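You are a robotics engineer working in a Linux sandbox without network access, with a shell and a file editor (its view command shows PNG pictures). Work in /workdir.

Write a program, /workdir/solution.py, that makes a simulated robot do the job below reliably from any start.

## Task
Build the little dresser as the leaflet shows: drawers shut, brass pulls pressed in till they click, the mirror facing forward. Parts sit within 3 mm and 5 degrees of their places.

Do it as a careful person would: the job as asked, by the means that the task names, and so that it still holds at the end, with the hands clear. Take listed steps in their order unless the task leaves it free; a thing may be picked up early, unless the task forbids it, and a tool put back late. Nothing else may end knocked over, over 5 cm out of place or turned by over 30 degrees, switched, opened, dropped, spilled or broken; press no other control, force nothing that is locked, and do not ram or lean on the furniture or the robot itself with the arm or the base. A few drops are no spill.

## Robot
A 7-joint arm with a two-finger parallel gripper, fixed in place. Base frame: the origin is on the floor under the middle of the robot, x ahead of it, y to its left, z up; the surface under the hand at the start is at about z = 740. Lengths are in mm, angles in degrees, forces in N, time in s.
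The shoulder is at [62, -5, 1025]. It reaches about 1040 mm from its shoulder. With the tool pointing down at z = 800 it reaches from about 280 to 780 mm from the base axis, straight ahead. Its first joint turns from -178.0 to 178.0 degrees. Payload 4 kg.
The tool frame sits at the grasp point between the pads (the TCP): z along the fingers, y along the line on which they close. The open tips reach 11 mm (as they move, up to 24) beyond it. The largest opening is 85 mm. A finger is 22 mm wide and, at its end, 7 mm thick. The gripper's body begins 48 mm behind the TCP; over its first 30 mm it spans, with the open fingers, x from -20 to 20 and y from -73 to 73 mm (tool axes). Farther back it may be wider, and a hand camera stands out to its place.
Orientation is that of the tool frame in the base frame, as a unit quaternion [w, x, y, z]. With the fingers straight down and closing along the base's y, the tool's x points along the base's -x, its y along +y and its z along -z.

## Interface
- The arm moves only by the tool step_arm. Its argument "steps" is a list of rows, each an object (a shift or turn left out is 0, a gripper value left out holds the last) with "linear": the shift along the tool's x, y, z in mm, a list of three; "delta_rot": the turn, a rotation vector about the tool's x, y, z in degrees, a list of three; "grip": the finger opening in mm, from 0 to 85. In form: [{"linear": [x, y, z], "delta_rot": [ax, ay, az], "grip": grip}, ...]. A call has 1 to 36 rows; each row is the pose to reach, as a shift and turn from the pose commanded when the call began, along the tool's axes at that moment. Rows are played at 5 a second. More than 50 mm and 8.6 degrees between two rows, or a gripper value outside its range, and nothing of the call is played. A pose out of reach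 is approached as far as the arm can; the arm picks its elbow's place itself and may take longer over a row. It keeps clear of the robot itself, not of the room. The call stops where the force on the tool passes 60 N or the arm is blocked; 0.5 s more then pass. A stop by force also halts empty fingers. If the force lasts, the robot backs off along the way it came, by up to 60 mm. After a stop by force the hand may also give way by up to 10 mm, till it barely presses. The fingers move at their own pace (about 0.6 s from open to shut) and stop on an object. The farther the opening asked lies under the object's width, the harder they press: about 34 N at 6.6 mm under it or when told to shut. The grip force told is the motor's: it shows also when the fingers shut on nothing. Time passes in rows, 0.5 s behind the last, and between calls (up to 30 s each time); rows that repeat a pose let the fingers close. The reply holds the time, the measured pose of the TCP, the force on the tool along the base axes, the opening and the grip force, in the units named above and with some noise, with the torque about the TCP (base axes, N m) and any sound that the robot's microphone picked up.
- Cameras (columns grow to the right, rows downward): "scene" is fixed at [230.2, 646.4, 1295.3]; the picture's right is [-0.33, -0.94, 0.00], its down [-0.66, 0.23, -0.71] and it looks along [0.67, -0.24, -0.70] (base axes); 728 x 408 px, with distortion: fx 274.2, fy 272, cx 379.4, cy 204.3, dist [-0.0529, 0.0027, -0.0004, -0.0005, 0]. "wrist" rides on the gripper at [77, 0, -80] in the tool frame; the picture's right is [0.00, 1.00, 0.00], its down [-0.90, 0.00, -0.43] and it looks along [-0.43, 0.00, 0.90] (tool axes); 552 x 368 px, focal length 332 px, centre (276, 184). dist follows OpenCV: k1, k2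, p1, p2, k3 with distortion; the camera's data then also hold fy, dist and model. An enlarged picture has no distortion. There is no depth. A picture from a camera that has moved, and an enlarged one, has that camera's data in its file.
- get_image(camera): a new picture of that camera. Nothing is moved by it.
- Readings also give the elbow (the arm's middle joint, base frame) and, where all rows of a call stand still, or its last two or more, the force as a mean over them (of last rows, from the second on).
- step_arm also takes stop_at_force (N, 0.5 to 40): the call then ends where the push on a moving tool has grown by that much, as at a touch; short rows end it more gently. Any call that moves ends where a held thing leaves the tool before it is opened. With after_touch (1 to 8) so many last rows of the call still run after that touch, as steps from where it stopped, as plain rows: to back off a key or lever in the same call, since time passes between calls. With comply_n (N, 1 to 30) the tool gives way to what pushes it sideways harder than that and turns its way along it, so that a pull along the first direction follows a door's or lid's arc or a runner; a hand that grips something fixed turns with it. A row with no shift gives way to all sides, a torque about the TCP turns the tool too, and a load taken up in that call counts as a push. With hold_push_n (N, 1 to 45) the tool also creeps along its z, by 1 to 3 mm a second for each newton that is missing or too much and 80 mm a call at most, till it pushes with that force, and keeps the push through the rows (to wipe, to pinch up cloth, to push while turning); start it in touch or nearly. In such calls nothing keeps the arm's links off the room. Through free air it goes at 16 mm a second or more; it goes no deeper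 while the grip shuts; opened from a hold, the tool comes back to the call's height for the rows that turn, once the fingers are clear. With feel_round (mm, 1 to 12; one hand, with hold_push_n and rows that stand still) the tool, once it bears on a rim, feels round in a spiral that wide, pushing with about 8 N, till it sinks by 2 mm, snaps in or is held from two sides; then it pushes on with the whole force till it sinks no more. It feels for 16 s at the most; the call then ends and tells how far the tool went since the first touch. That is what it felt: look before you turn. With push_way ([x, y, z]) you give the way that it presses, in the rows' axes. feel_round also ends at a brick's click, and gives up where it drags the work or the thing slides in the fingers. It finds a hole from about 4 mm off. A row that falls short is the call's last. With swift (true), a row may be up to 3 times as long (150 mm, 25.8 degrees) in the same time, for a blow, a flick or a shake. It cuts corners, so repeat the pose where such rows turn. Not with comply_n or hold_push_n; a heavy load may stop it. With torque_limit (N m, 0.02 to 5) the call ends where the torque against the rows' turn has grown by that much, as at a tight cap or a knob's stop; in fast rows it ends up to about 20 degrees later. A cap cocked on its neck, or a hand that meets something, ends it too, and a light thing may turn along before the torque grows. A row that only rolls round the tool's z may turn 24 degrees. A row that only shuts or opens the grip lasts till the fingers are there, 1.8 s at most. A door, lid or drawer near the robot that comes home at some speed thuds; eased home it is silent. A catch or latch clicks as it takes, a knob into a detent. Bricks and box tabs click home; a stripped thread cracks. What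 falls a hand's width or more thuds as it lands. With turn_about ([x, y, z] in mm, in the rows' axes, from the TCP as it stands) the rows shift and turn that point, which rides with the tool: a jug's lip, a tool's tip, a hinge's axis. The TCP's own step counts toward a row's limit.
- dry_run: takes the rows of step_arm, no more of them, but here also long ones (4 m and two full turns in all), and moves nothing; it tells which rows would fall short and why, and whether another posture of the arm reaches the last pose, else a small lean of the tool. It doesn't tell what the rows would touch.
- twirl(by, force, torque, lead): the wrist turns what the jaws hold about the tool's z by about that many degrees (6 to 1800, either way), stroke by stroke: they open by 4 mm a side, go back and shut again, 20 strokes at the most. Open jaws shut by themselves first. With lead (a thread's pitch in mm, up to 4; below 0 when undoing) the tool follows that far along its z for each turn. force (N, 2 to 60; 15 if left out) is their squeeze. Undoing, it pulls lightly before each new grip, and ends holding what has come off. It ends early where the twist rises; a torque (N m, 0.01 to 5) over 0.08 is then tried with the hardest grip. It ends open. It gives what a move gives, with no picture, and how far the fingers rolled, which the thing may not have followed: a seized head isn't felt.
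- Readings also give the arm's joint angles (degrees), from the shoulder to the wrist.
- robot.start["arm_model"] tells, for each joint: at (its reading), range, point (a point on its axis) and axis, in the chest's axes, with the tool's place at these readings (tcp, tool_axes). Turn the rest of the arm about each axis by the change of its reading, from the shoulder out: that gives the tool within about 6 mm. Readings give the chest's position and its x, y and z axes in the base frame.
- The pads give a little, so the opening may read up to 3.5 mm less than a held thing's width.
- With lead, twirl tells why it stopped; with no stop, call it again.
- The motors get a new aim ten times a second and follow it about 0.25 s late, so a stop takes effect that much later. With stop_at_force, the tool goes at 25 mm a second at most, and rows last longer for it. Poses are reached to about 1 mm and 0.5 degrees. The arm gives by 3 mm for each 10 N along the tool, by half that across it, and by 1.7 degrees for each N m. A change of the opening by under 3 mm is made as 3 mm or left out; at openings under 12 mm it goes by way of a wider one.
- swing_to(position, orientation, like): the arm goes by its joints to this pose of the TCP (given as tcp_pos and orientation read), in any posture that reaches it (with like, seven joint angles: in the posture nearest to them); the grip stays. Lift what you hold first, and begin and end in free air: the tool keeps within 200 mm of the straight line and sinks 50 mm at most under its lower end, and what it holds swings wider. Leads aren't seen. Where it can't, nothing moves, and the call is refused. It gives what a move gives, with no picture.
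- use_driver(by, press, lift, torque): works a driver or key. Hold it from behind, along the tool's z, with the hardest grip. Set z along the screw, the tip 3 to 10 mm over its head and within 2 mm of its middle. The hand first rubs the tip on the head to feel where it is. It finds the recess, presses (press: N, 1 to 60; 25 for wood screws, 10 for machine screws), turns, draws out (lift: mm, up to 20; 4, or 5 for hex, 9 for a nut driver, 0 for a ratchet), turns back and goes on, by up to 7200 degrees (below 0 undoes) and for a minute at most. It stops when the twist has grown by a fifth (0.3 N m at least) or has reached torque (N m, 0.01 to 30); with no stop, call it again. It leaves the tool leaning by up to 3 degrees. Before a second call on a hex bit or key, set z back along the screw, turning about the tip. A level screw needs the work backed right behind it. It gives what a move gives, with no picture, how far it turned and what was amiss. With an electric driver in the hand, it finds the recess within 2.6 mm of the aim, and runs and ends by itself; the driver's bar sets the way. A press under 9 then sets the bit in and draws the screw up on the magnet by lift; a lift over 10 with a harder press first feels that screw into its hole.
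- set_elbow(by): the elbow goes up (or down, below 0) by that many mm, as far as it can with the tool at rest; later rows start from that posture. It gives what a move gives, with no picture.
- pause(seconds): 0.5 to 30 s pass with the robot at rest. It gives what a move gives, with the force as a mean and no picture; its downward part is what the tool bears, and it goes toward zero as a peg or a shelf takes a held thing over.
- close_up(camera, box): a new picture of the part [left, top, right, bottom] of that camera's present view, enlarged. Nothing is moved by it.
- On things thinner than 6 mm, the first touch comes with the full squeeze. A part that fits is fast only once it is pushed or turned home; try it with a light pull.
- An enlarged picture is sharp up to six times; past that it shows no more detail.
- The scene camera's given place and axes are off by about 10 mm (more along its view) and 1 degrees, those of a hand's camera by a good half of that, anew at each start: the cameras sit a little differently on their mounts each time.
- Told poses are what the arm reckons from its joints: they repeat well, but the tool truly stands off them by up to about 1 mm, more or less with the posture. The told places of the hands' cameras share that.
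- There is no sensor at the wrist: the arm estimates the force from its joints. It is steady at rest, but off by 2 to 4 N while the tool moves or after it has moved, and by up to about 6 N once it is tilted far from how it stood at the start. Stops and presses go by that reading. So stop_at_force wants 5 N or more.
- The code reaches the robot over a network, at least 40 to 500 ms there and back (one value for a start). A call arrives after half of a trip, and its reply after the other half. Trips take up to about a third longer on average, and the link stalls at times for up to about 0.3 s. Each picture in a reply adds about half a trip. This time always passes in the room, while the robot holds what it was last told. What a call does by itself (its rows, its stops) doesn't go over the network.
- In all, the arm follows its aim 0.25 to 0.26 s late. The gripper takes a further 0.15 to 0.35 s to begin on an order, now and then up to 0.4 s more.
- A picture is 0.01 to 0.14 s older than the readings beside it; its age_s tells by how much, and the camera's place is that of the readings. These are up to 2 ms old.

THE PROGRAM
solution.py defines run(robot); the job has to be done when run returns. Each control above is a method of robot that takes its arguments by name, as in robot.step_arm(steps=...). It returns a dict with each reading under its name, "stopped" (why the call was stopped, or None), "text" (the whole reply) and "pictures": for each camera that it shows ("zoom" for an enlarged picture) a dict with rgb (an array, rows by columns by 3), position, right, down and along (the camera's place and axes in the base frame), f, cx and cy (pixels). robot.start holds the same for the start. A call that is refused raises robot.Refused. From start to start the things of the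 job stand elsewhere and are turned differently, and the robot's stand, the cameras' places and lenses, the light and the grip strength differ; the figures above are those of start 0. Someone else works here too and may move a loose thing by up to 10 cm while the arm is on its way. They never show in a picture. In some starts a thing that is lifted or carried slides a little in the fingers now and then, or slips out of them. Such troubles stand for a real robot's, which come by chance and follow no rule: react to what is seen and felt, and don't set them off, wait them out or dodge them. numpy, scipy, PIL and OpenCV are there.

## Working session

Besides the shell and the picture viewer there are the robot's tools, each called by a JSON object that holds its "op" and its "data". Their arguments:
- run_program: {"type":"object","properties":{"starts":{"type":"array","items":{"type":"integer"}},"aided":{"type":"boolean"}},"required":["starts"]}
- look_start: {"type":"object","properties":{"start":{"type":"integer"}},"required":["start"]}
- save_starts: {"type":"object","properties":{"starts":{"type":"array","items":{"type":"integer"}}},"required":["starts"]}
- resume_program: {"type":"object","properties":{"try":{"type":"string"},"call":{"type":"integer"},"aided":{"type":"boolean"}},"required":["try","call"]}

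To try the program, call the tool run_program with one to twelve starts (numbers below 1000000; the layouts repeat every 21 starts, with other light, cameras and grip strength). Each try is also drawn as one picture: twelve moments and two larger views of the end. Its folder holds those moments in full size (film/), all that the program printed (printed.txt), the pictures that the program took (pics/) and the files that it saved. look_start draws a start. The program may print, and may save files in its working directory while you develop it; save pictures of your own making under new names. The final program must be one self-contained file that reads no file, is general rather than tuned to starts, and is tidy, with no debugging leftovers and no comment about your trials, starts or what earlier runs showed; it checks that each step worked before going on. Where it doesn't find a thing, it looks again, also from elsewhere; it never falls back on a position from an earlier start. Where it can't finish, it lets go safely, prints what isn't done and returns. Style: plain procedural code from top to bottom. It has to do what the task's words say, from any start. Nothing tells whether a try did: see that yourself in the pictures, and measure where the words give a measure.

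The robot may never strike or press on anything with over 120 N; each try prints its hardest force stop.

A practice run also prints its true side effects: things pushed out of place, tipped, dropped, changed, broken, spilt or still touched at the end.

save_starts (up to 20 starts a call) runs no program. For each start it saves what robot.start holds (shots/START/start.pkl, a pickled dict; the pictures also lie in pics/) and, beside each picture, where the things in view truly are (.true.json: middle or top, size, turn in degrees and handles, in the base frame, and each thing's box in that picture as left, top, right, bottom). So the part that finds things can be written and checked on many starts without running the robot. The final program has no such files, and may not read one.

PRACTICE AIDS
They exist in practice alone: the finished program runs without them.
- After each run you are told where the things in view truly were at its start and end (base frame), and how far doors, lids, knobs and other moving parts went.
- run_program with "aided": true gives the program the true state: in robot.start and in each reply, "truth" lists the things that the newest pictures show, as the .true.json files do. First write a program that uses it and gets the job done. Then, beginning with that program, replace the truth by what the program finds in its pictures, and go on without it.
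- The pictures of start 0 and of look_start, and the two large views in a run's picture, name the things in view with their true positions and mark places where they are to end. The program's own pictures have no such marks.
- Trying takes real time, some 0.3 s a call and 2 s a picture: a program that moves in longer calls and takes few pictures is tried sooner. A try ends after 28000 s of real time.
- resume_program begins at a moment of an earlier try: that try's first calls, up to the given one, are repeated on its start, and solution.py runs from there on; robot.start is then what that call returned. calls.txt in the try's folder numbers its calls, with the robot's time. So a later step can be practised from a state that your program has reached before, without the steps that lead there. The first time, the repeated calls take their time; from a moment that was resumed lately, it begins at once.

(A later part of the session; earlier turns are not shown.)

```bash
cd /workdir; grep -E "^(--|##|==)" runs/034_start124/trace.txt | cut -c1-170 | tail -n +8 | head -90; cat runs/034_start124/printed.txt | tail -20
```

```text
## At the back: the back slipped out of the fingers.
-- recover #68 lost ['back'] held None
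-- locate #85 back views 3 at [225. 653. 762.] up [0.   1.   0.01] share 0.58 e 0.0 -1.2 0.2 -0.3 7s
-- locate #104 back views 4 at [225. 653. 762.] up [-0.   -1.   -0.01] share 0.61 e -0.3 0.9 0.1 -0.4 10s
-- plan #113 back -206 w6 tool [ -40.    0.  120.   -0. -175.   -0.]  2s
-- locate #135 back views 3 at [230. 646. 762.] up [ 0.   -1.   -0.01] share 0.64 e -0.0 0.9 -0.4 -0.5 7s
-- locate #155 back views 4 at [230. 646. 761.] up [-0.    1.    0.01] share 0.68 e 0.1 -1.6 0.5 -0.4 11s
-- plan #155 back -211 w6 tool [ -50.    0.  120.   -0. -170.   -0.]  2s
-- locate #180 back views 3 at [230. 646. 761.] up [-0.    1.   -0.01] share 0.71 e -0.0 -1.6 -0.5 -0.4 7s
-- locate #200 back views 4 at [230. 646. 761.] up [ 0.   -1.    0.01] share 0.71 e -0.1 1.8 0.3 -0.4 10s
-- plan #200 back -211 w6 tool [ 50.   0. 120. 179.   0.  16.]  2s
-- locate #225 back views 3 at [231. 646. 761.] up [ 0.   -1.   -0.01] share 0.68 e 0.1 1.5 -0.6 -0.4 6s
-- locate #245 back views 4 at [231. 646. 762.] up [ 0. -1.  0.] share 0.68 e -0.0 1.3 0.6 -0.4 11s
-- plan #245 back -212 w6 tool [ 50.   0. 120. 179.   0.  16.]  2s
-- locate #270 back views 3 at [231. 646. 761.] up [-0.    1.   -0.01] share 0.70 e -0.3 -1.7 -0.6 -0.4 7s
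-- locate #290 back views 4 at [230. 646. 761.] up [ 0. -1. -0.] share 0.70 e 0.0 1.7 -0.5 -0.4 9s
-- plan #290 back -212 w6 tool [ 50.   0. 120. 179.   0.  16.]  2s
-- locate #315 back views 3 at [230. 646. 761.] up [0.01 1.   0.01] share 0.68 e 0.1 -1.6 0.4 -0.5 6s
-- locate #335 back views 4 at [231. 646. 761.] up [-0.   -1.   -0.01] share 0.70 e 0.1 1.7 -0.6 -0.4 11s
-- plan #335 back -210 w6 tool [ 50.   0. 120. 179.   0.  16.]  2s
-- locate #360 back views 3 at [230. 646. 761.] up [-0.   -1.    0.01] share 0.68 e -0.1 1.5 0.4 -0.5 6s
-- locate #380 back views 4 at [231. 646. 761.] up [-0.   -1.   -0.01] share 0.70 e -0.0 1.6 -0.6 -0.3 11s
-- plan #380 back -212 w6 tool [ 50.   0. 120. 179.   0.  16.]  2s
-- locate #405 back views 3 at [230. 646. 762.] up [ 0.   -1.   -0.01] share 0.69 e -0.1 1.4 -0.5 -0.4 5s
-- locate #425 back views 4 at [231. 646. 761.] up [ 0.   -1.   -0.01] share 0.70 e -0.0 1.6 -0.6 -0.4 11s
-- plan #425 back -211 w6 tool [ 50.   0. 120. 179.   0.  16.]  2s
-- locate #450 back views 3 at [231. 646. 761.] up [ 0.01 -1.   -0.  ] share 0.69 e 0.9 2.1 -0.1 -0.5 6s
-- locate #470 back views 4 at [231. 646. 761.] up [ 0.   -1.    0.01] share 0.71 e -0.9 1.9 0.3 -0.3 10s
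-- plan #470 back -213 w6 tool [ 50.   0. 120. 179.   0.  16.]  2s
-- locate #495 back views 3 at [231. 646. 761.] up [0. 1. 0.] share 0.67 e 0.9 -1.8 0.0 -0.4 7s
-- locate #515 back views 4 at [231. 646. 761.] up [-0.   -1.    0.01] share 0.70 e -1.1 2.0 0.2 -0.4 9s
-- plan #515 back -213 w6 tool [ 50.   0. 120. 179.   0.  16.]  2s
-- locate #540 back views 3 at [231. 645. 761.] up [ 0.   -1.   -0.01] share 0.67 e 0.8 1.7 -0.3 -0.4 6s
-- locate #560 back views 4 at [231. 646. 761.] up [ 0. -1.  0.] share 0.70 e -0.9 1.8 0.3 -0.4 9s
-- plan #560 back -213 w6 tool [ 50.   0. 120. 179.   0.  16.]  2s
-- locate #585 back views 3 at [231. 645. 762.] up [0.   1.   0.01] share 0.71 e 0.8 -1.3 0.4 -0.4 6s
-- locate #605 back views 4 at [231. 646. 761.] up [-0. -1. -0.] share 0.70 e 0.9 1.8 -0.3 -0.4 9s
-- plan #605 back -213 w6 tool [ 50.   0. 120. 179.   0.  16.]  2s
-- locate #630 back views 3 at [231. 646. 761.] up [-0.   -1.    0.01] share 0.70 e -0.8 1.5 0.3 -0.4 7s
-- locate #650 back views 4 at [231. 646. 761.] up [-0.   -1.    0.01] share 0.70 e -0.8 2.0 0.3 -0.3 10s
-- plan #650 back -212 w6 tool [ 50.   0. 120. 179.   0.  16.]  2s
-- locate #675 back views 3 at [231. 645. 762.] up [-0.  1. -0.] share 0.69 e -0.8 -1.4 -0.4 -0.4 7s
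-- locate #695 back views 4 at [231. 646. 761.] up [-0. -1. -0.] share 0.71 e 0.9 1.8 -0.3 -0.4 11s
-- plan #695 back -213 w6 tool [ 50.   0. 120. 179.   0.  16.]  2s
-- locate #720 back views 3 at [231. 645. 762.] up [-0.  1.  0.] share 0.69 e 0.8 -1.3 0.4 -0.4 7s
-- locate #740 back views 4 at [231. 646. 761.] up [-0.   -1.   -0.01] share 0.70 e 0.8 1.7 -0.3 -0.3 9s
-- plan #740 back -212 w6 tool [ 50.   0. 120. 179.   0.  16.]  1s
-- locate #765 back views 3 at [231. 646. 761.] up [-0.    1.   -0.01] share 0.71 e -0.9 -1.6 -0.4 -0.4 6s
-- locate #785 back views 4 at [231. 645. 761.] up [-0.   -1.   -0.01] share 0.68 e 0.8 1.6 -0.5 -0.3 8s
-- plan #785 back -214 w6 tool [ 50.   0. 120. 179.   0.  16.]  1s
-- locate #810 back views 3 at [231. 646. 761.] up [ 0.01 -1.   -0.01] share 0.68 e 0.8 1.6 -0.3 -0.4 7s
-- locate #830 back views 4 at [231. 645. 761.] up [ 0. -1. -0.] share 0.70 e 0.8 2.0 -0.4 -0.3 11s
-- plan #830 back -215 w6 tool [ 50.   0. 120. 179.   0.  16.]  2s
-- locate #855 back views 3 at [231. 646. 761.] up [0. 1. 0.] share 0.69 e 0.8 -1.6 0.2 -0.4 6s
-- locate #875 back views 4 at [231. 645. 761.] up [ 0. -1.  0.] share 0.70 e -0.8 1.8 0.4 -0.3 9s
-- plan #875 back -217 w6 tool [-30.   0. 120.   0. 180.   0.]  2s
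-- locate #900 back views 3 at [231. 645. 762.] up [-0. -1.  0.] share 0.70 e -0.7 1.4 0.4 -0.4 7s
-- locate #920 back views 4 at [231. 646. 761.] up [-0. -1. -0.] share 0.70 e 0.9 1.8 -0.4 -0.3 11s
-- plan #920 back -217 w6 tool [-30.   0. 120.   0. 180.   0.]  2s
-- locate #945 back views 3 at [231. 645. 762.] up [ 0.   -1.   -0.01] share 0.70 e 0.8 1.3 -0.6 -0.4 6s
-- locate #965 back views 4 at [231. 646. 761.] up [ 0. -1. -0.] share 0.70 e 0.9 2.0 -0.3 -0.3 9s
-- plan #965 back -217 w6 tool [-30.   0. 120.   0. 180.   0.]  2s
-- locate #990 back views 3 at [231. 646. 762.] up [ 0. -1. -0.] share 0.70 e 0.9 1.3 -0.3 -0.4 6s
-- locate #1010 back views 4 at [231. 645. 761.] up [ 0.    1.   -0.01] share 0.70 e -0.8 -1.7 -0.4 -0.3 9s
-- plan #1010 back -214 w6 tool [ -50.    0.  120.   -0. -170.   -0.]  2s
-- locate #1035 back views 3 at [231. 645. 761.] up [ 0.   -1.   -0.01] share 0.70 e 0.7 1.7 -0.5 -0.3 7s
-- locate #1055 back views 4 at [231. 646. 761.] up [ 0.  1. -0.] share 0.70 e -0.9 -1.6 -0.4 -0.3 12s
-- plan #1055 back -217 w6 tool [ 30.   0. 120. 180.   0.   0.]  2s
-- locate #1080 back views 3 at [231. 646. 761.] up [0. 1. 0.] share 0.70 e 0.9 -1.8 0.3 -0.3 8s
-- locate #1100 back views 4 at [231. 645. 761.] up [0. 1. 0.] share 0.69 e 0.8 -1.7 0.5 -0.2 12s
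-- plan #1100 back -217 w6 tool [ 30.   0. 120. 180.   0.   0.]  2s
-- locate #1125 back views 3 at [231. 645. 761.] up [ 0. -1. -0.] share 0.69 e 0.7 1.7 -0.5 -0.4 8s
-- locate #1145 back views 4 at [231. 645. 761.] up [ 0.   -1.   -0.01] share 0.69 e 0.6 1.8 -0.6 -0.2 12s
-- plan #1145 back -217 w6 tool [-30.   0. 120.   0. 180.   0.]  2s
-- locate #1170 back views 3 at [231. 645. 762.] up [-0.   -1.    0.01] share 0.70 e -0.3 1.5 -0.1 -0.3 8s
-- locate #1190 back views 4 at [231. 645. 761.] up [ 0.   -1.   -0.01] share 0.71 e 0.2 1.7 0.2 -0.3 12s
-- plan #1190 back -214 w6 tool [ 50.   0. 120. 179.   0.  16.]  2s
-- locate #1215 back views 3 at [231. 645. 762.] up [0. 1. 0.] share 0.69 e 0.2 -1.2 -0.2 -0.3 7s
-- locate #1235 back views 4 at [231. 645. 761.] up [-0. -1. -0.] share 0.69 e 0.2 1.6 0.2 -0.2 12s
-- plan #1235 back -217 w6 tool [-30.   0. 120.   0. 180.   0.]  2s
-- locate #1260 back views 3 at [231. 645. 761.] up [0.   1.   0.01] share 0.69 e 0.5 -1.7 -0.2 -0.3 7s
-- locate #1280 back views 4 at [231. 645. 761.] up [-0. -1. -0.] share 0.69 e 0.3 2.2 0.2 -0.2 10s
-- plan #1280 back -217 w6 tool [-30.   0. 120.   0. 180.   0.]  2s
-- locate #1305 back views 3 at [231. 645. 761.] up [0.   1.   0.01] share 0.70 e 0.1 -1.5 -0.0 -0.3 7s
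-- locate #1325 back views 4 at [231. 645. 761.] up [-0.  1.  0.] share 0.68 e 0.3 -1.7 -0.2 -0.3 12s
-- plan #1325 back -217 w6 tool [ 30.   0. 120. 180.   0.   0.]  2s
-- locate #1350 back views 3 at [231. 645. 762.] up [ 0.  1. -0.] share 0.70 e -0.0 -1.3 0.3 -0.3 7s
-- locate #1370 back views 4 at [231. 645. 761.] up [0. 1. 0.] share 0.70 e 0.3 -2.1 -0.2 -0.2 11s
-- plan #1370 back -217 w6 tool [ 30.   0. 120. 180.   0.   0.]  2s
-- locate #1395 back views 3 at [231. 645. 762.] up [-0.  1. -0.] share 0.72 e -0.2 -1.5 0.1 -0.3 7s
At the back: the back slipped out of the fingers.
Stopped, since the back could not be put in. Not put in: back, drawer 1, drawer 2, drawer 3, top, pull 1, pull 2, pull 3, post 1, post 2, mirror.
calls 1419 real 4553 s
```

```bash
cd /workdir; cat src/f_plan.py
```

```text
# ---------------------------------------------------------------- holds

HOVER = 75
PANELS = ("left side", "right side", "back", "mirror")


def hold_of(tool, width, opening, cost, skew=np.eye(4), patch=shift(z=8), lever=np.inf):
    """The tool's pose in a part's frame, how thick the part is there, and the hold's drawbacks.

    The part turns by `skew` as it is taken up.  The pads press it round `patch`, and keep it
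    from swivelling as long as its weight acts within `lever` of that.
    """
    return SimpleNamespace(tool=tool, width=width, opening=opening, cost=cost, skew=skew,
                           patch=patch, lever=lever)


def top_holds(width, opening, spot, heading, alongs, leans, foot=None):
    """Holds from above, from either end of a part.

    The camera should see the part's near `foot`: how far out and how high that is, and how far
    out the camera has to be for it.
    """
    found = []
    for end, along, lean in product((0, 180), alongs, leans):
        tool = shift(x=along, z=spot[2]) @ downward(0, lean)
        cost = 0.08 * abs(along) + 0.12 * abs(lean)
        if foot:
            camera = tool @ MOUNT
            _, down, ahead = apply(inverse(camera), (foot[0], 0, foot[1]))
            cost += min(max(foot[2] - camera[0, 3], 0)
                        + 2 * max(-np.degrees(down / ahead) - 27, 0), 20)
        found.append(hold_of(shift(*spot[:2]) @ turn(z=heading + end) @ tool, width, opening, cost))
    return found


def pull_holds():
    """Holds on a pull's head in which the pads end just behind the pin and just over the table."""
    found = []
    for lean in (20, 24, 28, 32):
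        tool = downward(-90, -lean)
        fore, rear = apply(tool, [(-11, 0, tips(16)), (11, 0, tips(16))])
        found.append(hold_of(shift(y=-1.2 - fore[1], z=-7 - rear[2]) @ tool, 16, 26, 0.4 * lean - 8))
    return found


def tipping_holds(skew):
    """Holds on a pull's head in which the pads clear the table whether it stands or lies."""
    found = []
    for roll, lean, end in product((0, 180), (24, 30, 56, 62), (0, 180)):
        tool = downward(-90, lean) @ turn(z=end)
        _, y, z = apply(tool, [(-11, 0, tips(16)), (11, 0, tips(16))]).min(0)
        found.append(hold_of(turn(y=roll) @ shift(y=-13.2 - y, z=-7.4 - z) @ tool, 16, 26, 10, skew))
    return found


def handling(holds, lift, hosts, looks, way=(0, 0, 1), turns=((0, 0, 0),)):
    """How a part is put in.

    It comes free of its stand after `lift`.  `hosts` tells which parts take it in, and at which
    of its points.  It goes home against `way`, with a look at each of the distances in `looks`,
    the last just before it enters.  It sits the same after each of the `turns`.
    """
    return SimpleNamespace(holds=holds, lift=lift, hosts=hosts, looks=looks, way=np.array(way),
                           turns=[turn(*by) for by in turns])


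LEANS = range(-40, 41, 5)
EITHER_WAY = ((0, 0, 0), (0, 0, 180))
SIDE = handling(top_holds(10, 26, (0, 4, 128), 90, range(-20, 31, 10), LEANS, (60, 0, 78)),
                14, {"plinth": (0, 0, 0)}, (50, 19))
HANDLING = {
    "left side": SIDE, "right side": SIDE,
    "back": handling(top_holds(6, 34, (0, 0, 120), 0, range(20, 61, 10), LEANS, (89.5, 0, 107)),
                     14, {"left side": (-89.5, 0, 128), "right side": (89.5, 0, 128)}, (168, 133),
                     turns=EITHER_WAY),
    "drawer": handling(top_holds(9, 25, (0, -4.5, 35), 0, range(-20, 21, 10), LEANS[3:-3], (80, 32, 0)),
                       40, {"left side": (-85, 0, 16), "right side": (85, 0, 16)}, (169, 109), (0, -1, 0)),
    "top": handling(top_holds(22, 40, (0, 0, 46), 0, (0,), (0,)),
                    20, {"left side": (-90, 0, 4), "right side": (90, 0, 4)}, (42, 12)),
    "pull": handling(pull_holds(), 10, {"drawer": (0, 0, 0)}, (30, 12), (0, -1, 0),
                     [(0, roll, 0) for roll in (0, -20, 20, -40, 40)]),
    "post": handling(top_holds(12, 26, (0, 0, 92), 90, (0,), LEANS, (7.5, 0, 30)),
                     12, {"top": (0, 0, 12)}, (48, 17), turns=EITHER_WAY),
    "mirror": handling(top_holds(8, 30, (0, 0, 100), 0, range(0, 46, 9), LEANS, (66, 0, 84)),
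                       14, {"post 1": (-70, 0, 70), "post 2": (70, 0, 70)}, (104, 78, 19)),
}


def side_pinches(inward):
    return [(-5, 5, -56, 64, 0, 133, 0), (-5, 5, -38, 38, 128, 133, 1),
            (*sorted((5 * inward, 12 * inward)), -53.5, 47, 37, 84, 2)]


# Where else the fingers can pinch a part: boxes, each with the axis along which they close.
PINCHES = {
    "left side": side_pinches(1), "right side": side_pinches(-1),
    "back": [(-89.5, 89.5, -3, 3, 0, 127, 1)],
    "drawer": [(-93.7, 93.7, -9, 0, 0, 40, 1), (-78, 78, 97, 103, 4, 32, 1),
               (-84, -78, 0, 97, 4, 32, 0), (78, 84, 0, 97, 4, 32, 0)],
    "top": [(-40, 40, -11, 11, 20, 34, 1), (-105.8, 105.8, -69, 69, 0, 20, 2)],
    "pull": [(-8, 8, -13, -1, -1.6, 1.6, 0), (-2.5, 2.5, -14, 8, -2.5, 2.5, 1)],
    "post": [(-6, 6, -6, 6, *part, axis) for part in ((2, 35), (35, 80)) for axis in (0, 1)],
    "mirror": [(-61, 61, -4, 4, 0, 100, 1), (-79, -61, -3, 3, 56, 68, 2), (61, 79, -3, 3, 56, 68, 2)],
}


def skews_of(name, frame):
    """The turns that a part may make as the fingers shut on it, each with its cost."""
    if kind_of(name) != "pull" or stand_of(name) != name:
        return [(np.eye(4), 0)]
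    head = shift(*apply(frame, (0, -7, 0)))
    costs = {by: abs(by) * np.hypot(*frame[:2, 1]) for by in range(-75, 91, 15)}
    return [(inverse(frame) @ head @ turn(z=by) @ inverse(head) @ frame, cost)
            for by, cost in costs.items() if cost < 35]


def sites_of(name):
    """The middles and half sizes of a part's pinches, with y across their faces, either way up."""
    found = []
    for (*box, axis), flip in product(PINCHES[kind_of(name)], (0, 180)):
        low, high = np.reshape(box, (3, 2)).T
        site = pose((low + high) / 2, ((0, 0, 90), (0, 0, 0), (90, 0, 0))[axis]) @ turn(z=flip)
        found.append((site, np.abs((high - low) @ site[:3, :3]) / 2))
    return found


def pinches_at(name, base, half, angle, depths):
    """Holds on the two faces of a box of a part, with the tool turned by an angle between them."""
    width = 2 * half[1]
    face = (np.arange(1500)[:, None] * (0.7549, 0, 0.5698) % 1 * 2 - 1) * half * (1, 0, 1)
    x, _, z = apply(turn(y=-angle), face).T
    weight = apply(inverse(base), middle_of(name))[::2]
    volume = np.diff(boxes_of(name)[:, :6])[:, ::2].prod(1).sum()
    found = []
    for side, depth in product(np.linspace(x.min() - 7, x.max() + 7, 15), depths):
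        strip = np.abs(x - side) < 11
        tip = z[strip].min() + depth if strip.any() else -999
        covered = strip & (z < tip) & (z > tip - 34)
        area = 4 * half[0] * half[2] * covered.mean()
        if area > 15:
            patch = np.array([x[covered].mean(), z[covered].mean()])
            aim = np.array([side, tip - tips(width)])
            rim = min(11 - abs(patch[0] - side), tip - patch[1])
            cost = 150 / area + 12 / rim + 0.7 * np.linalg.norm(patch - weight) / np.sqrt(area)
            found.append(hold_of(base @ shift(aim[0], 0, aim[1]), width, 85, cost,
                                 patch=shift(*np.insert(patch - aim, 1, 0)),
                                 lever=7e5 * np.sqrt(area) / volume))
    return found


def lever_of(name, frame, hold):
    """How far beside the pads' patch the weight of a part at this pose acts to swivel it."""
    pads = frame @ hold.tool @ hold.patch
    return np.cross(middle_of(name, frame) - pads[:3, 3], (0, 0, -1)) @ pads[:3, 1]


def swivel(name, frame, hold):
    """Adds to a hold how far the part's weight will turn it between the pads."""
    while abs(lever := lever_of(name, frame @ hold.skew, hold)) > max(hold.lever, 10):
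        pads = hold.tool @ hold.patch
        step = pads @ turn(y=4 * np.sign(lever)) @ inverse(pads)
        hold.tool, hold.skew, hold.cost = inverse(step) @ hold.tool, hold.skew @ step, hold.cost + 0.5
    return hold


def clear_holds(name, frame, holds, opening, others):
    """A few of the best of these holds in which the fingers, this far open, touch nothing."""
    tools = np.array([frame @ hold.skew @ hold.tool for hold in holds]).reshape(-1, 4, 4)
    high = (tools[:, 2, :3] @ hand_corners(opening).T).min(1) + tools[:, 2, 3] > state.table + 0.4
    if not high.any():
        return []
    holds, tools = [hold for hold, keep in zip(holds, high) if keep], tools[high]
    gaps = np.minimum.reduce([
        clearance(tools, hand_boxes(opening), joined(solids(frame, boxes_of(name)), others)),
        clearance(tools, hand_boxes(holds[0].width + 2), others),
        clearance([hold.tool for hold in holds], hand_boxes(holds[0].width + 2),
                  solids(np.eye(4), boxes_of(name)))])
    found = [SimpleNamespace(**{**vars(hold), "opening": opening, "cost": hold.cost + 3 * max(1 - gap, 0)})
             for hold, gap in zip(holds, gaps) if gap > 0.4]
    return [swivel(name, frame, hold) for hold in sorted(found, key=lambda hold: hold.cost)[:7:2]]


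def pinches(name, frame):
    """All sorts of holds by which the fingers could take a part as it lies."""
    others = obstacles(without=[name])
    angles = range(0, 360, 8)
    found = []
    for (skew, extra), (site, half), angle in product(skews_of(name, frame), sites_of(name), angles):
        base = site @ turn(y=angle)
        if (frame @ skew @ base)[2, 2] < -0.2:
            holds = pinches_at(name, base, half, angle, (4, 6, 9, 13, 18, 24))
            for margin, risk in ((14, 0), (8, 8)):
                for hold in holds:
                    hold.skew, hold.cost = skew, hold.cost + (risk or extra)
                clear = clear_holds(name, frame, holds, min(2 * half[1] + margin, 85), others)
                if clear:
                    found += clear
                    break
    return found


def scoops(name, frame):
    """Holds that reach under the edge of a panel that lies about flat, and tip it up."""
    others = obstacles(without=[name])
    found = []
    for (site, half), angle, pitch in product(sites_of(name)[:2], range(0, 360, 15), (20, 32, 45)):
        base, up = site @ turn(y=angle), np.sign((frame @ site)[2, 1])
        if -0.85 < (frame @ base @ turn(x=up * pitch))[2, 2] < -0.55 and abs((frame @ site)[2, 1]) > 0.8:
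            opening = round(2 * half[1] / np.cos(np.radians(pitch)) + 13 * np.tan(np.radians(pitch)) + 6)
            holds = pinches_at(name, base, half, angle, (13,))
            for hold in holds:
                under = (hold.tool @ shift(0, -up * half[1], tips(hold.width) - 13) @ turn(x=up * pitch)
                         @ shift(0, up * (opening / 2 - 2.5), 13 - tips(opening)))
                hold.skew, hold.cost = under @ inverse(hold.tool), hold.cost + pitch / 3
            found += clear_holds(name, frame, holds, opening, others)
    return found


def special_holds(name, frame):
    """The holds that are made for this kind of part, as far as they serve to move it elsewhere."""
    if kind_of(name) != "pull":
        return HANDLING[kind_of(name)].holds + (scoops(name, frame) if name in PANELS else [])
    return [hold for skew, _ in skews_of(name, frame) for hold in tipping_holds(skew) if frame[2, 1] > 0.9]


# ---------------------------------------------------------------- places

STEPS = ("right side", "left side", "back", "drawer 1", "drawer 2", "drawer 3", "top",
         "pull 1", "pull 2", "pull 3", "post 1", "post 2", "mirror")

SOCKETS = {"rack": [pose((x, 0, 6), (0, 0, yaw)) for x in (96, 32, -32, -96) for yaw in (0, 180)],
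           "post holder": [pose((x, 0, 4), (0, 0, yaw)) for x in (-25, 25) for yaw in (0, 90, 180, 270)]}
SIDE_RESTS = [("rack", turn(), 0), ("rack", turn(x=-90), 15), ("rack", turn(x=180), 25),
              (None, turn(y=90), 25), (None, turn(y=-90), 25)]

# Where a part can be set down (in a stand or on the table), how it is turned there, and at what cost.
RESTS = {
    "left side": SIDE_RESTS, "right side": SIDE_RESTS,
    "back": [("rack", turn(z=90) @ turn(y=by), 15 * (by % 180 > 0)) for by in (0, 90, 180, 270)],
    "mirror": [("rack", turn(z=90) @ turn(y=by), cost)
               for by, cost in ((0, 0), (72.2, 15), (-72.2, 15), (180, 25))]
    + [(None, turn(x=by), 25) for by in (90, -90)],
    "post": [("post holder", turn(), 0)] + [(None, turn(x=90) @ turn(z=by), 15) for by in (0, 90, 180, 270)],
    "drawer": [(None, turn(), 0)] + [(None, turn(y=90 * side) @ turn(z=-5.4 * side), 25) for side in (-1, 1)],
    "top": [(None, turn(), 0)],
    "pull": [(None, turn(), 0), (None, turn(y=180), 0), (None, turn(x=90), 15)],
}


def stand_of(name):
    """The thing that the part waits in or sits on, or else the part itself."""
    return next((stand for stand, riders in state.riders.items() if name in riders), name)


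def move_to_stand(name, stand, frame):
    """Notes that a part has left the stand that it was in, and where it is now."""
    state.riders.get(stand_of(name), {}).pop(name, None)
    if stand:
        state.riders[stand][name] = None
    note(name, frame)


def straightened(name):
    """A part's pose between the fingers: one that leans a little in its stand stands up."""
    stance = state.stances.get(name)
    return state.poses[name] if stance is None else upright(state.poses[name] @ inverse(stance)) @ stance


def tidied(name, frame):
    """Of the poses in which a back or a pull looks just the same, the most upright one."""
    middle = shift(*middle_of(name) * (1, 0, 1))
    step = {"back": 180, "pull": 0.5}.get(kind_of(name), 360)
    return max((frame @ middle @ turn(y=by) @ inverse(middle) for by in np.arange(0, 360, step)),
               key=lambda same: same[2, 2])


def hosts_of(name):
    hosts = HANDLING[kind_of(name)].hosts
    return {name.replace("pull", host) if host == "drawer" else host: at for host, at in hosts.items()}


def place_of(name):
    """Where a part belongs, going by where the parts that take it in truly stand."""
    place = upright(state.poses["plinth"]) @ PLACES[name]
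    points = np.array([apply(inverse(place) @ state.poses[host] @ inverse(PLACES[host]) @ PLACES[name], at)
                       for host, at in hosts_of(name).items()])
    miss = (points - list(hosts_of(name).values())).mean(0)
    miss[2] = state.table + 22 + PLACES[name][2, 3] - place[2, 3] if "pull" in name else miss[2]
    return place @ pose(miss, (0, 0, bearing(points[-1] - points[0])))


def on_way_in(name, out):
    """The part's pose `out` mm before its place.

    A drawer comes down into its lane, and then floats midway between its runners.
    """
    how = HANDLING[kind_of(name)]
    if kind_of(name) == "drawer":
        return place_of(name) @ shift(0, -min(out, how.looks[-1]), 2.2 + max(out - how.looks[-1], 0))
    return place_of(name) @ shift(*out * how.way)


def lane_of(name):
    """The part's poses on its way in, from the first look on."""
    first, *_, last = HANDLING[kind_of(name)].looks
    outs = [first, *np.linspace(last, 0, 5)] if kind_of(name) == "drawer" else np.linspace(first, 0, 5)
    return np.array([on_way_in(name, out) for out in outs])


def free_spots(name, stance):
    """Some roomy places on the table, not far from a part, where it can stand in this way."""
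    hull = cv2.convexHull(np.float32(state.outline))
    low, high = state.outline.min(0), state.outline.max(0)
    frames = np.array([pose((x, y, state.table), (0, 0, yaw)) for x, y, yaw in product(
        np.arange(low[0], high[0], 35), np.arange(low[1], high[1], 35), range(0, 360, 30))])
    corners = corners_of(name, stance)
    frames = frames[[all(cv2.pointPolygonTest(hull, tuple(point[:2]), True) > 10
                         for point in apply(frame, 0.3 * corners)) for frame in frames]]
    others = obstacles(without=[name, "table"])
    if "drawer 3" not in state.riders["plinth"]:
        lane = upright(state.poses["plinth"]) @ shift(y=-120)
        others = joined(others, solids(lane, np.array(block(-100, 100, -60, 60, -20, 100, GREY))))
    room = clearance(frames, np.c_[corners.min(0) - 40, corners.max(0) + 40].reshape(1, 6), others) + 40
    worth = room - np.linalg.norm(frames[:, :3, 3] - middle_of(name, state.poses[name]), axis=1) / 15
    worth[room < 12] = -np.inf
    chosen = []
    while len(chosen) < 70 and worth.max() > -np.inf:
        distance = np.linalg.norm(frames[:, :3, 3] - frames[worth.argmax(), :3, 3], axis=1)
        chosen += list(frames[(distance == 0) & (worth > -np.inf)])
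        worth[distance < 80] = -np.inf
    return chosen


def rest_of(stand, stance, spot, cost, risk):
    return SimpleNamespace(stand=stand, stance=stance, frame=spot @ stance, merit=-cost - risk,
                           upright=not cost, onward=None)


def rests_of(name, ways):
    """The places where a part can be set down, in groups by how it is turned there.

    A post whose turn it is can also be stood straight into its place, and as a last resort
    a held part is let down just as it hangs.
    """
    others = obstacles(without=[name])
    groups = []
    if ways and kind_of(name) == "post":
        groups.append([rest_of("plinth", np.eye(4), ways[0].place @ turn(*by), 0, 15) for by in EITHER_WAY])
    hanging = [(None, inverse(upright(state.poses[name])) @ state.poses[name], 70)] * (state.held == name)
    for stand, rotation, cost in RESTS[kind_of(name)] + hanging:
        points = np.concatenate([apply(rotation, list(product(*box[:6].reshape(3, 2))))
                                 for box in boxes_of(name)])
        stance = shift(0, -middle_of(name, rotation)[1], -points[:, 2].min()) @ rotation
        if stand:
            spots = [upright(state.poses[stand]) @ socket for socket in SOCKETS[stand]]
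            room = clearance(shift(z=3) @ spots @ stance, boxes_of(name), others)
        else:
            spots = free_spots(name, stance)
            room = np.ones(len(spots))
        # In a slot that is too wide for it, a panel leans over.
        groups.append([rest_of(stand, stance, spot, cost, 14 * abs(gap - 1) + 20 * state.balks.count(stand))
                       for spot, gap in zip(spots, room) if gap > 0.3])
    return [group for group in groups if group]


# ---------------------------------------------------------------- planning

HOPELESS = -150


def picking(name, frame, hold):
    """The tool's poses above a part, on it, and with the part lifted."""
    tool = frame @ hold.tool
    return [tool @ shift(z=-HOVER), tool, shift(z=HANDLING[kind_of(name)].lift + 20) @ tool]


def merit_of(tools, hold, others):
    """How easily and how clear of the other things the hand gets to these poses; 0 at best.

    After setbacks some chance is mixed in, so that other ways get their turn.
    """
    ease = posture(*tools)[1]
    if ease < 1:
        return ease - 200
    room = min(clearance(np.array(tools), hand_boxes(hold.opening), others).min(),
               clearance(tools[1], hand_boxes(hold.width), others)[0])
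    chance = state.doubt * state.random.random()
    return min(ease, 12) - 12 + 2 * (min(room, 5) - 5) - 200 * (room < 0.3) - chance


def ways_in(name, source):
    """The holds and turns with which a part can be put into its place, best first."""
    how = HANDLING[kind_of(name)]
    others, own = obstacles(without=[source, *in_the_way(name)]), solids(np.eye(4), boxes_of(name))
    lane = lane_of(name)
    found = []
    for hold, spin in product(how.holds, how.turns):
        tools = lane @ spin @ hold.tool
        if clearance(hold.tool, hand_boxes(0)[-1:], own)[0] > 3:
            merit = merit_of([*tools, tools[-1] @ shift(z=-HOVER)], hold, others)
            found.append(SimpleNamespace(merit=merit - hold.cost - 6 * abs(spin[0, 2]), hold=hold, spin=spin,
                                         place=lane[-1] @ spin))
    return sorted(found, key=lambda way: -way.merit)


def straight_plan(name, frame, ways, others):
    """The best way to take a part from this pose straight to its place."""
    best = SimpleNamespace(merit=-999)
    for way in ways:
        if way.merit < max(best.merit, HOPELESS):
            break
        merit = way.merit + merit_of(picking(name, frame, way.hold), way.hold, others)
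        if merit > best.merit:
            best = SimpleNamespace(merit=merit, hold=way.hold, spin=way.spin, rest=None)
    return best


def rest_at(name, rest, frame):
    """Notes that a part has come to a resting place, in about this pose."""
    move_to_stand(name, rest.stand, tidied(name, frame))
    state.stances[name] = rest.stance @ inverse(frame) @ state.poses[name]


def merit_onward(name, rest, ways):
    """How well a part that is not upright at a resting place could be set upright from there."""
    if kind_of(name) == "pull":
        return ways[0].merit - 35
    saved = state.poses, state.riders, state.stances
    same = np.allclose(rest.stance, state.stances.get(name, 0))
    state.poses, state.riders, state.stances = deepcopy(saved)
    rest_at(name, rest, rest.frame)
    merit = max(straight_plan(name, state.poses[name], ways, obstacles(without=[name])).merit,
                detour(name, ways, upright_only=True).merit)
    state.poses, state.riders, state.stances = saved
    return merit if same else max(merit, -85)


def detour(name, ways=None, hold=None, upright_only=False):
    """The best way to set a part down so that it can then be taken in one of these ways.

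    With a hold, the part is in the fingers already.
    """
    frame = state.poses[name] if hold else straightened(name)
    others = obstacles(without=[name])
    takes = [(0, hold)] if hold else [
        (merit_of(picking(name, frame @ one.skew, one), one, others) - one.cost, one)
        for one in pinches(name, frame) + special_holds(name, frame)]
    takes = [(merit, one) for merit, one in takes if merit > HOPELESS]
    pairs = []
    for rests in rests_of(name, ways) if takes else ():
        if upright_only and not rests[0].upright:
            continue
        for rest in rests if ways else ():
            rest.merit += (straight_plan(name, tidied(name, rest.frame), ways, others).merit if rest.upright
                           else ways[0].merit - 35)
        rests.sort(key=lambda rest: -rest.merit)
        for merit, one in takes:
            tools = np.array([frame @ one.skew, rests[0].frame]) @ one.tool
            leans = np.degrees(np.arccos(-0.999 * tools[:, 2, 2]))
            if (leans[1] < 100 and abs(lever_of(name, rests[0].frame, one)) < one.lever
                    and apply(tools[1], hand_corners(one.width))[:, 2].min() > state.table + 0.3):
                pairs.append((merit - 5 - leans @ leans / 700, one, rests))
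    best, patience = SimpleNamespace(merit=-999), 12
    pairs.sort(key=lambda pair: -pair[0] - pair[2][0].merit)
    for count, (merit, one, rests) in enumerate(pairs):
        if count > 12 and best.merit > pairs[0][0] + pairs[0][2][0].merit - 10 - count / 10:
            break
        for rest in rests:
            if merit + rest.merit > max(best.merit, HOPELESS):
                total = merit + rest.merit + merit_of(picking(name, rest.frame, one), one, others)
                if total > max(best.merit, HOPELESS) and ways and not rest.upright:
                    if rest.onward is None and patience:
                        rest.onward, patience = merit_onward(name, rest, ways), patience - 1
                    total += min((-999 if rest.onward is None else rest.onward) - ways[0].merit + 35, 0)
                if total > best.merit:
                    best = SimpleNamespace(merit=total, hold=one, rest=rest)
    return best


def way_to_drag(name):
    """The tool's two poses that drag a panel which lies flat to where it can be taken, if any do."""
    frame, others = state.poses[name], obstacles(without=[name])
    middle = middle_of(name, frame)
    spot = middle + (0, 0, 100 - 100 * cast(middle + (0, 0, 100), middle[None], {name: frame})[0][0])
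    fingers = [downward(bearing(spot - state.shoulder) + heading, lean)
               for heading, lean in product((0, 90, 180, 270), (0, 15, -15, 30, -30))]
    starts = [shift(*spot - tips(0) * tool[:3, 2] + (0, 0, 11 * abs(tool[2, 0]))) @ tool for tool in fingers]
    best, best_merit = None, HOPELESS
    for far, angle in product((25, 45, 70, 100), range(0, 360, 30)):
        by = apply(turn(z=angle), (far, 0, 0))
        there = shift(*by) @ frame
        path = [shift(*share * by + (0, 0, 2)) @ frame for share in np.linspace(0.2, 1, 5)]
        ring = [shift(*middle + by + apply(turn(z=around), (25, 0, 0))) for around in range(0, 360, 45)]
        if (best_merit > -25 or clearance(path, boxes_of(name), others).min() < 0.5
                or clearance(ring, np.zeros((1, 6)), others).max() > 9):
            continue
        merit = max((merit_of(picking(name, there @ hold.skew, hold), hold, others) - hold.cost
                     for hold in scoops(name, there)), default=-999)
        for start in starts if merit > best_merit else ():
            tools = [shift(z=40) @ start, start, shift(*by) @ start]
            total = merit + merit_of(tools, hold_of(start, 0, 0, 0), others) - 10 * (1 + start[2, 2])
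            if total > best_merit:
                best, best_merit = tools[1:], total
    return best


def lane_gaps(name):
    """How far each of the things that stand free is from a part on its way in."""
    lane, built = lane_of(name), ["plinth", *state.riders["plinth"]]
    return {other: clearance(lane, boxes_of(name), solids(frame, boxes_of(other))).min()
            for other, frame in state.poses.items() if other not in built and other != state.held}


def in_the_way(name):
    """The loose parts that have to be set aside before this one can go in."""
    return [other for other, gap in lane_gaps(name).items()
            if gap < 6 and other in STEPS and stand_of(other) == other]


def like_parts(name):
    return [part for part in STEPS if kind_of(part) == kind_of(name) and stand_of(part) != "plinth"]


def give_name(name, source):
    """Swaps the names of two like parts."""
    for table in (state.poses, state.stances, *state.riders.values()):
        table.update({b: table.pop(a) for a, b in {name: source, source: name}.items() if a in table})


def plan(name):
    """Which part to move next on the way to having this one in its place, and how."""
    blocking = in_the_way(name)
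    sources = like_parts(name)
    sources = ([part for part in sources if part in blocking]
               or [part for part in sources if part not in state.stances] or sources)
    for other in blocking:
        if other != sources[0]:
            aside = detour(other)
            if aside.merit > HOPELESS or lane_gaps(name)[other] < 2.5:
                return other, aside
    ways = ways_in(name, sources[0])
    plans = [(part, straight_plan(part, straightened(part), ways, obstacles(without=[part])))
             for part in sources]
    if max(one.merit for _, one in plans) < ways[0].merit - 20:
        for part in sources:
            plans.append((part, detour(part, ways)))
            if plans[-1][1].merit > ways[0].merit - 40:
                break
    source, best = max(plans, key=lambda entry: entry[1].merit)
    give_name(name, source)
    return name, best


def choose_front():
    """The plinth is the same from both sides: makes that one the front which suits the arm."""
    poses, riders = state.poses, state.riders
    merits = {}
    for flip in (0, 180):
        state.poses, state.riders = deepcopy((poses, riders))
        note("plinth", poses["plinth"] @ turn(z=flip))
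        merits[flip] = 0
        for name in STEPS:
            ways, blocking = ways_in(name, name), in_the_way(name)
            gap = min(gap for other, gap in lane_gaps(name).items() if other not in blocking)
            merits[flip] += min(gap - 8, 0) - 200 * (gap < 2) + max(
                ways[0].merit - 20, straight_plan(name, straightened(name), ways, obstacles([name])).merit)
            if name == "drawer 1":
                merits[flip] -= 15 * (len(blocking) - any("drawer" in other for other in blocking))
            move_to_stand(name, "plinth", place_of(name))
    state.poses, state.riders = poses, riders
    note("plinth", poses["plinth"] @ turn(z=max(merits, key=merits.get)))
```

```bash
cd /workdir; grep -E "drag" runs/034_start124/trace.txt | cut -c1-150 | head -40; cat src/b_parts.py | head -120
```

```text
 #114 drag g0 at [269.7, 482.4, 1073.4] F [2 1 1] w 0.0  
!#117 drag [ 0.  0. 44.] at [225.0, 652.9, 789.8] F [0 0 0] w 0.0 stopped in row 32: touch 
 #118 drag [-0.  -0.   1.2] at [225.1, 653.0, 789.8] F [0 0 2] w 0.0  
!#119 drag [-32.3  31.4   0.1] at [247.4, 614.0, 789.8] F [0 0 5] w 0.0  
 #120 drag [  0.    0.1 -40. ] at [247.9, 613.5, 828.2] F [1 2 0] w 0.0  
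 #121 drag g60 at [247.9, 613.4, 828.0] F [ 1  2 -1] w 60.0  
!#156 drag g0 at [196.1, 515.5, 968.6] F [2 4 1] w 0.0  
!#157 drag swing_to at [355.9, 589.3, 996.4] F [2 4 1] w 0.0  
!#162 drag [-0.  0. 44.] at [230.8, 646.0, 789.9] F [1 0 1] w 0.0 stopped in row 31: touch 
 #163 drag [-0.   0.   1.2] at [230.9, 646.2, 789.9] F [1 0 3] w 0.0  
 #164 drag [-43.5  11.6  -0.1] at [230.6, 601.0, 789.8] F [0 3 2] w 0.0  
 #165 drag [  0.   -0.1 -40. ] at [231.2, 601.1, 828.3] F [0 0 0] w 0.0  
 #166 drag g60 at [231.1, 601.1, 828.1] F [0 0 0] w 60.3  
!#201 drag g0 at [195.8, 515.1, 967.8] F [3 4 3] w 0.0  
!#202 drag swing_to at [356.5, 588.0, 993.6] F [1 5 0] w 0.0  
!#207 drag [ 0. -0. 44.] at [230.6, 645.8, 789.7] F [1 1 3] w 0.0 stopped in row 31: touch 
!#208 drag [-0.   0.   1.2] at [230.7, 645.9, 789.7] F [2 1 4] w 0.0  
 #209 drag [-32.1  31.6  -0.1] at [253.0, 607.2, 789.7] F [0 2 2] w 0.0  
 #210 drag [  0.1  -0.  -40. ] at [253.5, 606.8, 828.5] F [ 0  0 -1] w 0.0  
 #211 drag g60 at [253.4, 606.8, 828.2] F [ 0  0 -1] w 59.7  
 #246 drag g0 at [196.3, 515.5, 968.0] F [3 3 2] w 0.0  
!#247 drag swing_to at [357.4, 587.1, 994.2] F [1 4 0] w 0.0  
!#248 drag swing_to at [432.9, 573.8, 949.2] F [ 0  4 -2] w 0.0  
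!#252 drag [-0.  0. 44.] at [230.4, 645.7, 789.6] F [1 1 1] w 0.0 stopped in row 31: touch 
 #253 drag [ 0.  -0.   1.2] at [230.5, 645.7, 789.6] F [1 1 3] w 0.0  
 #254 drag [-32.   31.7   0. ] at [253.2, 607.3, 789.8] F [-1  3  3] w 0.0  
 #255 drag [ -0.   0. -40.] at [253.3, 606.6, 828.6] F [1 1 0] w 0.0  
 #256 drag g60 at [253.3, 606.5, 828.3] F [2 1 0] w 60.0  
!#291 drag g0 at [196.5, 515.1, 967.7] F [4 4 3] w 0.0  
!#292 drag swing_to at [357.8, 588.3, 993.5] F [1 4 0] w 0.0  
!#297 drag [ 0. -0. 44.] at [230.4, 646.0, 789.8] F [ 1 -1  2] w 0.0 stopped in row 31: touch 
!#298 drag [-0.  -0.   1.2] at [230.5, 646.2, 789.8] F [ 1 -1  4] w 0.0  
 #299 drag [-31.8  31.8  -0.1] at [253.5, 607.4, 789.9] F [1 2 2] w 0.0  
 #300 drag [  0.2   0.  -40. ] at [253.2, 607.5, 828.5] F [ 3  1 -1] w 0.0  
 #301 drag g60 at [253.1, 607.5, 828.2] F [ 3  1 -1] w 60.3  
!#336 drag g0 at [195.6, 515.3, 967.9] F [4 4 2] w 0.0  
!#338 drag swing_to at [432.7, 573.3, 947.7] F [1 4 0] w 0.0  
!#342 drag [ 0.  0. 44.] at [230.4, 645.8, 789.8] F [1 0 1] w 0.0 stopped in row 32: touch 
 #343 drag [0.  0.  1.2] at [230.5, 646.0, 789.8] F [1 0 2] w 0.0  
 #344 drag [-31.9  31.7  -0.1] at [252.9, 607.3, 790.0] F [1 2 3] w 0.0  
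# ---------------------------------------------------------------- the kit

GREY, GREEN, RED, PALE, PURPLE, BRASS, GLASS = range(7)


def block(x0, x1, y0, y1, z0, z1, colour, holes=()):
    """A box less its holes, as rows of x0, x1, y0, y1, z0, z1 and colour."""
    boxes = [[*sorted((x0, x1)), *sorted((y0, y1)), z0, z1, colour]]
    for hole in holes:
        hole = np.sort(np.reshape(hole, (3, 2))).ravel()
        rest = []
        for box in boxes:
            if any(hole[i] >= box[i + 1] or hole[i + 1] <= box[i] for i in (0, 2, 4)):
                rest.append(box)
                continue
            for i in (4, 2, 0):
                if hole[i] > box[i]:
                    rest.append(box[:i + 1] + [hole[i]] + box[i + 2:])
                    box[i] = hole[i]
                if hole[i + 1] < box[i + 1]:
                    rest.append(box[:i] + [hole[i + 1]] + box[i + 1:])
                    box[i + 1] = hole[i + 1]
        boxes = rest
    return boxes


def rod(radius, y0, y1, colour):
    """A round rod along y, as a stack of boxes."""
    levels = radius * np.array([-1, -0.82, -0.45, 0.45, 0.82, 1])
    return [[-half, half, y0, y1, low, high, colour] for low, high, half
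            in zip(levels, levels[1:], radius * np.array([0.4, 0.77, 1, 0.77, 0.4]))]


def side_panel(inward):
    return (block(-5, 5, -56, 64, 0, 128, RED, [(0, 6 * inward, 50.3, 57.3, -1, 129)])
            + block(-5, 5, -48, 48, -14, 0, RED) + block(-5, 5, -38, 38, 128, 133, RED)
            + block(-3, 3, -36, 36, 133, 135, RED)
            + block(5 * inward, 12 * inward, -53.5, 47, 37, 42, PALE)
            + block(5 * inward, 12 * inward, -53.5, 47, 79, 84, PALE))


def mirror_pin(side):
    """A brass pin; its end face, seen at a slant, mirrors the surroundings."""
    return (block(61 * side, 78.7 * side, -3, 3, 56, 68, BRASS)
            + block(78.7 * side, 79.1 * side, -3, 3, 56, 68, GLASS))


# In a part's own frame x runs along the dresser's width, y to its back and z up.
BOXES = {kind: np.array(boxes, float) for kind, boxes in {
    "plinth": block(-108, 108, -70, 70, -20, 0, GREEN,
                    [(x - 5.5, x + 5.5, -48.5, 48.5, -15, 1) for x in (-90.25, 90.25)]),
    "left side": side_panel(1),
    "right side": side_panel(-1),
    "back": block(-89.5, 89.5, -3, 3, 0, 127, PALE),
    "drawer": block(-93.7, 93.7, -9, 0, 0, 40, RED) + block(-78, 78, 0, 97, 0, 4, PURPLE)
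    + block(-84, 84, 0, 103, 0, 32.4, PALE, [(-78, 78, -1, 97, -1, 33)]),
    "top": block(-105.8, 105.8, -69, 69, 0, 20, RED,
                 [(x - 6.5, x + 6.5, 30.5, 43.5, 8, 21) for x in (-70, 70)])
    + block(-43, 43, -11, 11, 20, 36, PURPLE),
    "pull": rod(8, -14, 0, BRASS) + block(-2.7, 2.7, 0, 8, -2.7, 2.7, BRASS),
    "post": block(-4.7, 4.7, -4.7, 4.7, 0, 1.5, RED) + block(-6, 6, -6, 6, 1.5, 78, RED)
    + block(-6, 6, -7.5, 7.5, 78, 98, RED, [(-7, 7, -3.5, 3.5, 84, 99)]),
    "mirror": block(-61, 61, -4, 4, 0, 100, RED, [(-55, 55, -5, -3, 6, 94)])
    + block(-55, 55, -4, -3, 6, 94, GLASS)
    + mirror_pin(-1) + mirror_pin(1),
    "rack": block(-120, 120, -98, 98, 0, 20, PALE,
                  [(x - half, x + half, -93, 93, 6, 21)
                   for x, half in ((96, 5.85), (32, 5.85), (-32, 4), (-96, 5))]),
    "post holder": block(-45, 45, -20, 20, 0, 16, PALE,
                         [(x - 6.9, x + 6.9, -6.9, 6.9, 4, 17) for x in (-25, 25)]),
    "pull holder": block(-60, 60, -18, 18, 0, 12, PALE,
                         [(x - 8.35, x + 8.35, -12, 3.3, 7, 13) for x in (-40, 0, 40)]),
    "leaflet": block(-210, 210, 0, 12, 0, 297, GREY) + block(50, 148, -1, 0, 18, 83, RED)
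    + block(-128, -78, -1, 0, 22, 65, RED) + block(-185, -120, -1, 0, 210, 238, GREEN),
}.items()}

# How the things that stand free rest on the table.
RESTING = {"plinth": shift(z=22), "leaflet": shift(z=7) @ turn(x=-30)}

# Where the parts wait in their stands, and where they go on the plinth.
STOCK = {
    "rack": {"right side": shift(96, -2, 20), "left side": shift(32, -2, 20),
             "back": pose((-32, 0, 6), (0, 0, 90)), "mirror": pose((-96, 0, 6), (0, 0, 90))},
    "post holder": {"post 1": shift(-25, 0, 4), "post 2": shift(25, 0, 4)},
    "pull holder": {"pull 1": shift(-40, 3, 15), "pull 2": shift(0, 3, 15),
                    "pull 3": shift(40, 3, 15)},
}
LEVELS = (0, 42, 84)
PLACES = {"plinth": np.eye(4), "left side": shift(x=-90.25), "right side": shift(x=90.25),
          "back": shift(y=53.8), "top": shift(z=128), "mirror": shift(0, 37, 164),
          "post 1": shift(-70, 37, 136), "post 2": shift(70, 37, 136),
          **{f"drawer {i + 1}": shift(0, -56, z) for i, z in enumerate(LEVELS)},
          **{f"pull {i + 1}": shift(0, -65, z + 20.6) for i, z in enumerate(LEVELS)}}


def kind_of(name):
    return name.rstrip(" 123")


def boxes_of(name):
    return BOXES[kind_of(name)]


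def corners_of(name, frame=np.eye(4)):
    """The corners of a thing's bounding box."""
    boxes = boxes_of(name)
    return apply(frame, list(product(*zip(boxes[:, 0:6:2].min(0), boxes[:, 1:6:2].max(0)))))


def middle_of(name, frame=np.eye(4)):
    return corners_of(name, frame).mean(0)


def bulk_of(name):
    """The area of the largest face of a thing's bounding box."""
    return np.sort(np.ptp(corners_of(name), axis=0))[1:].prod()
```

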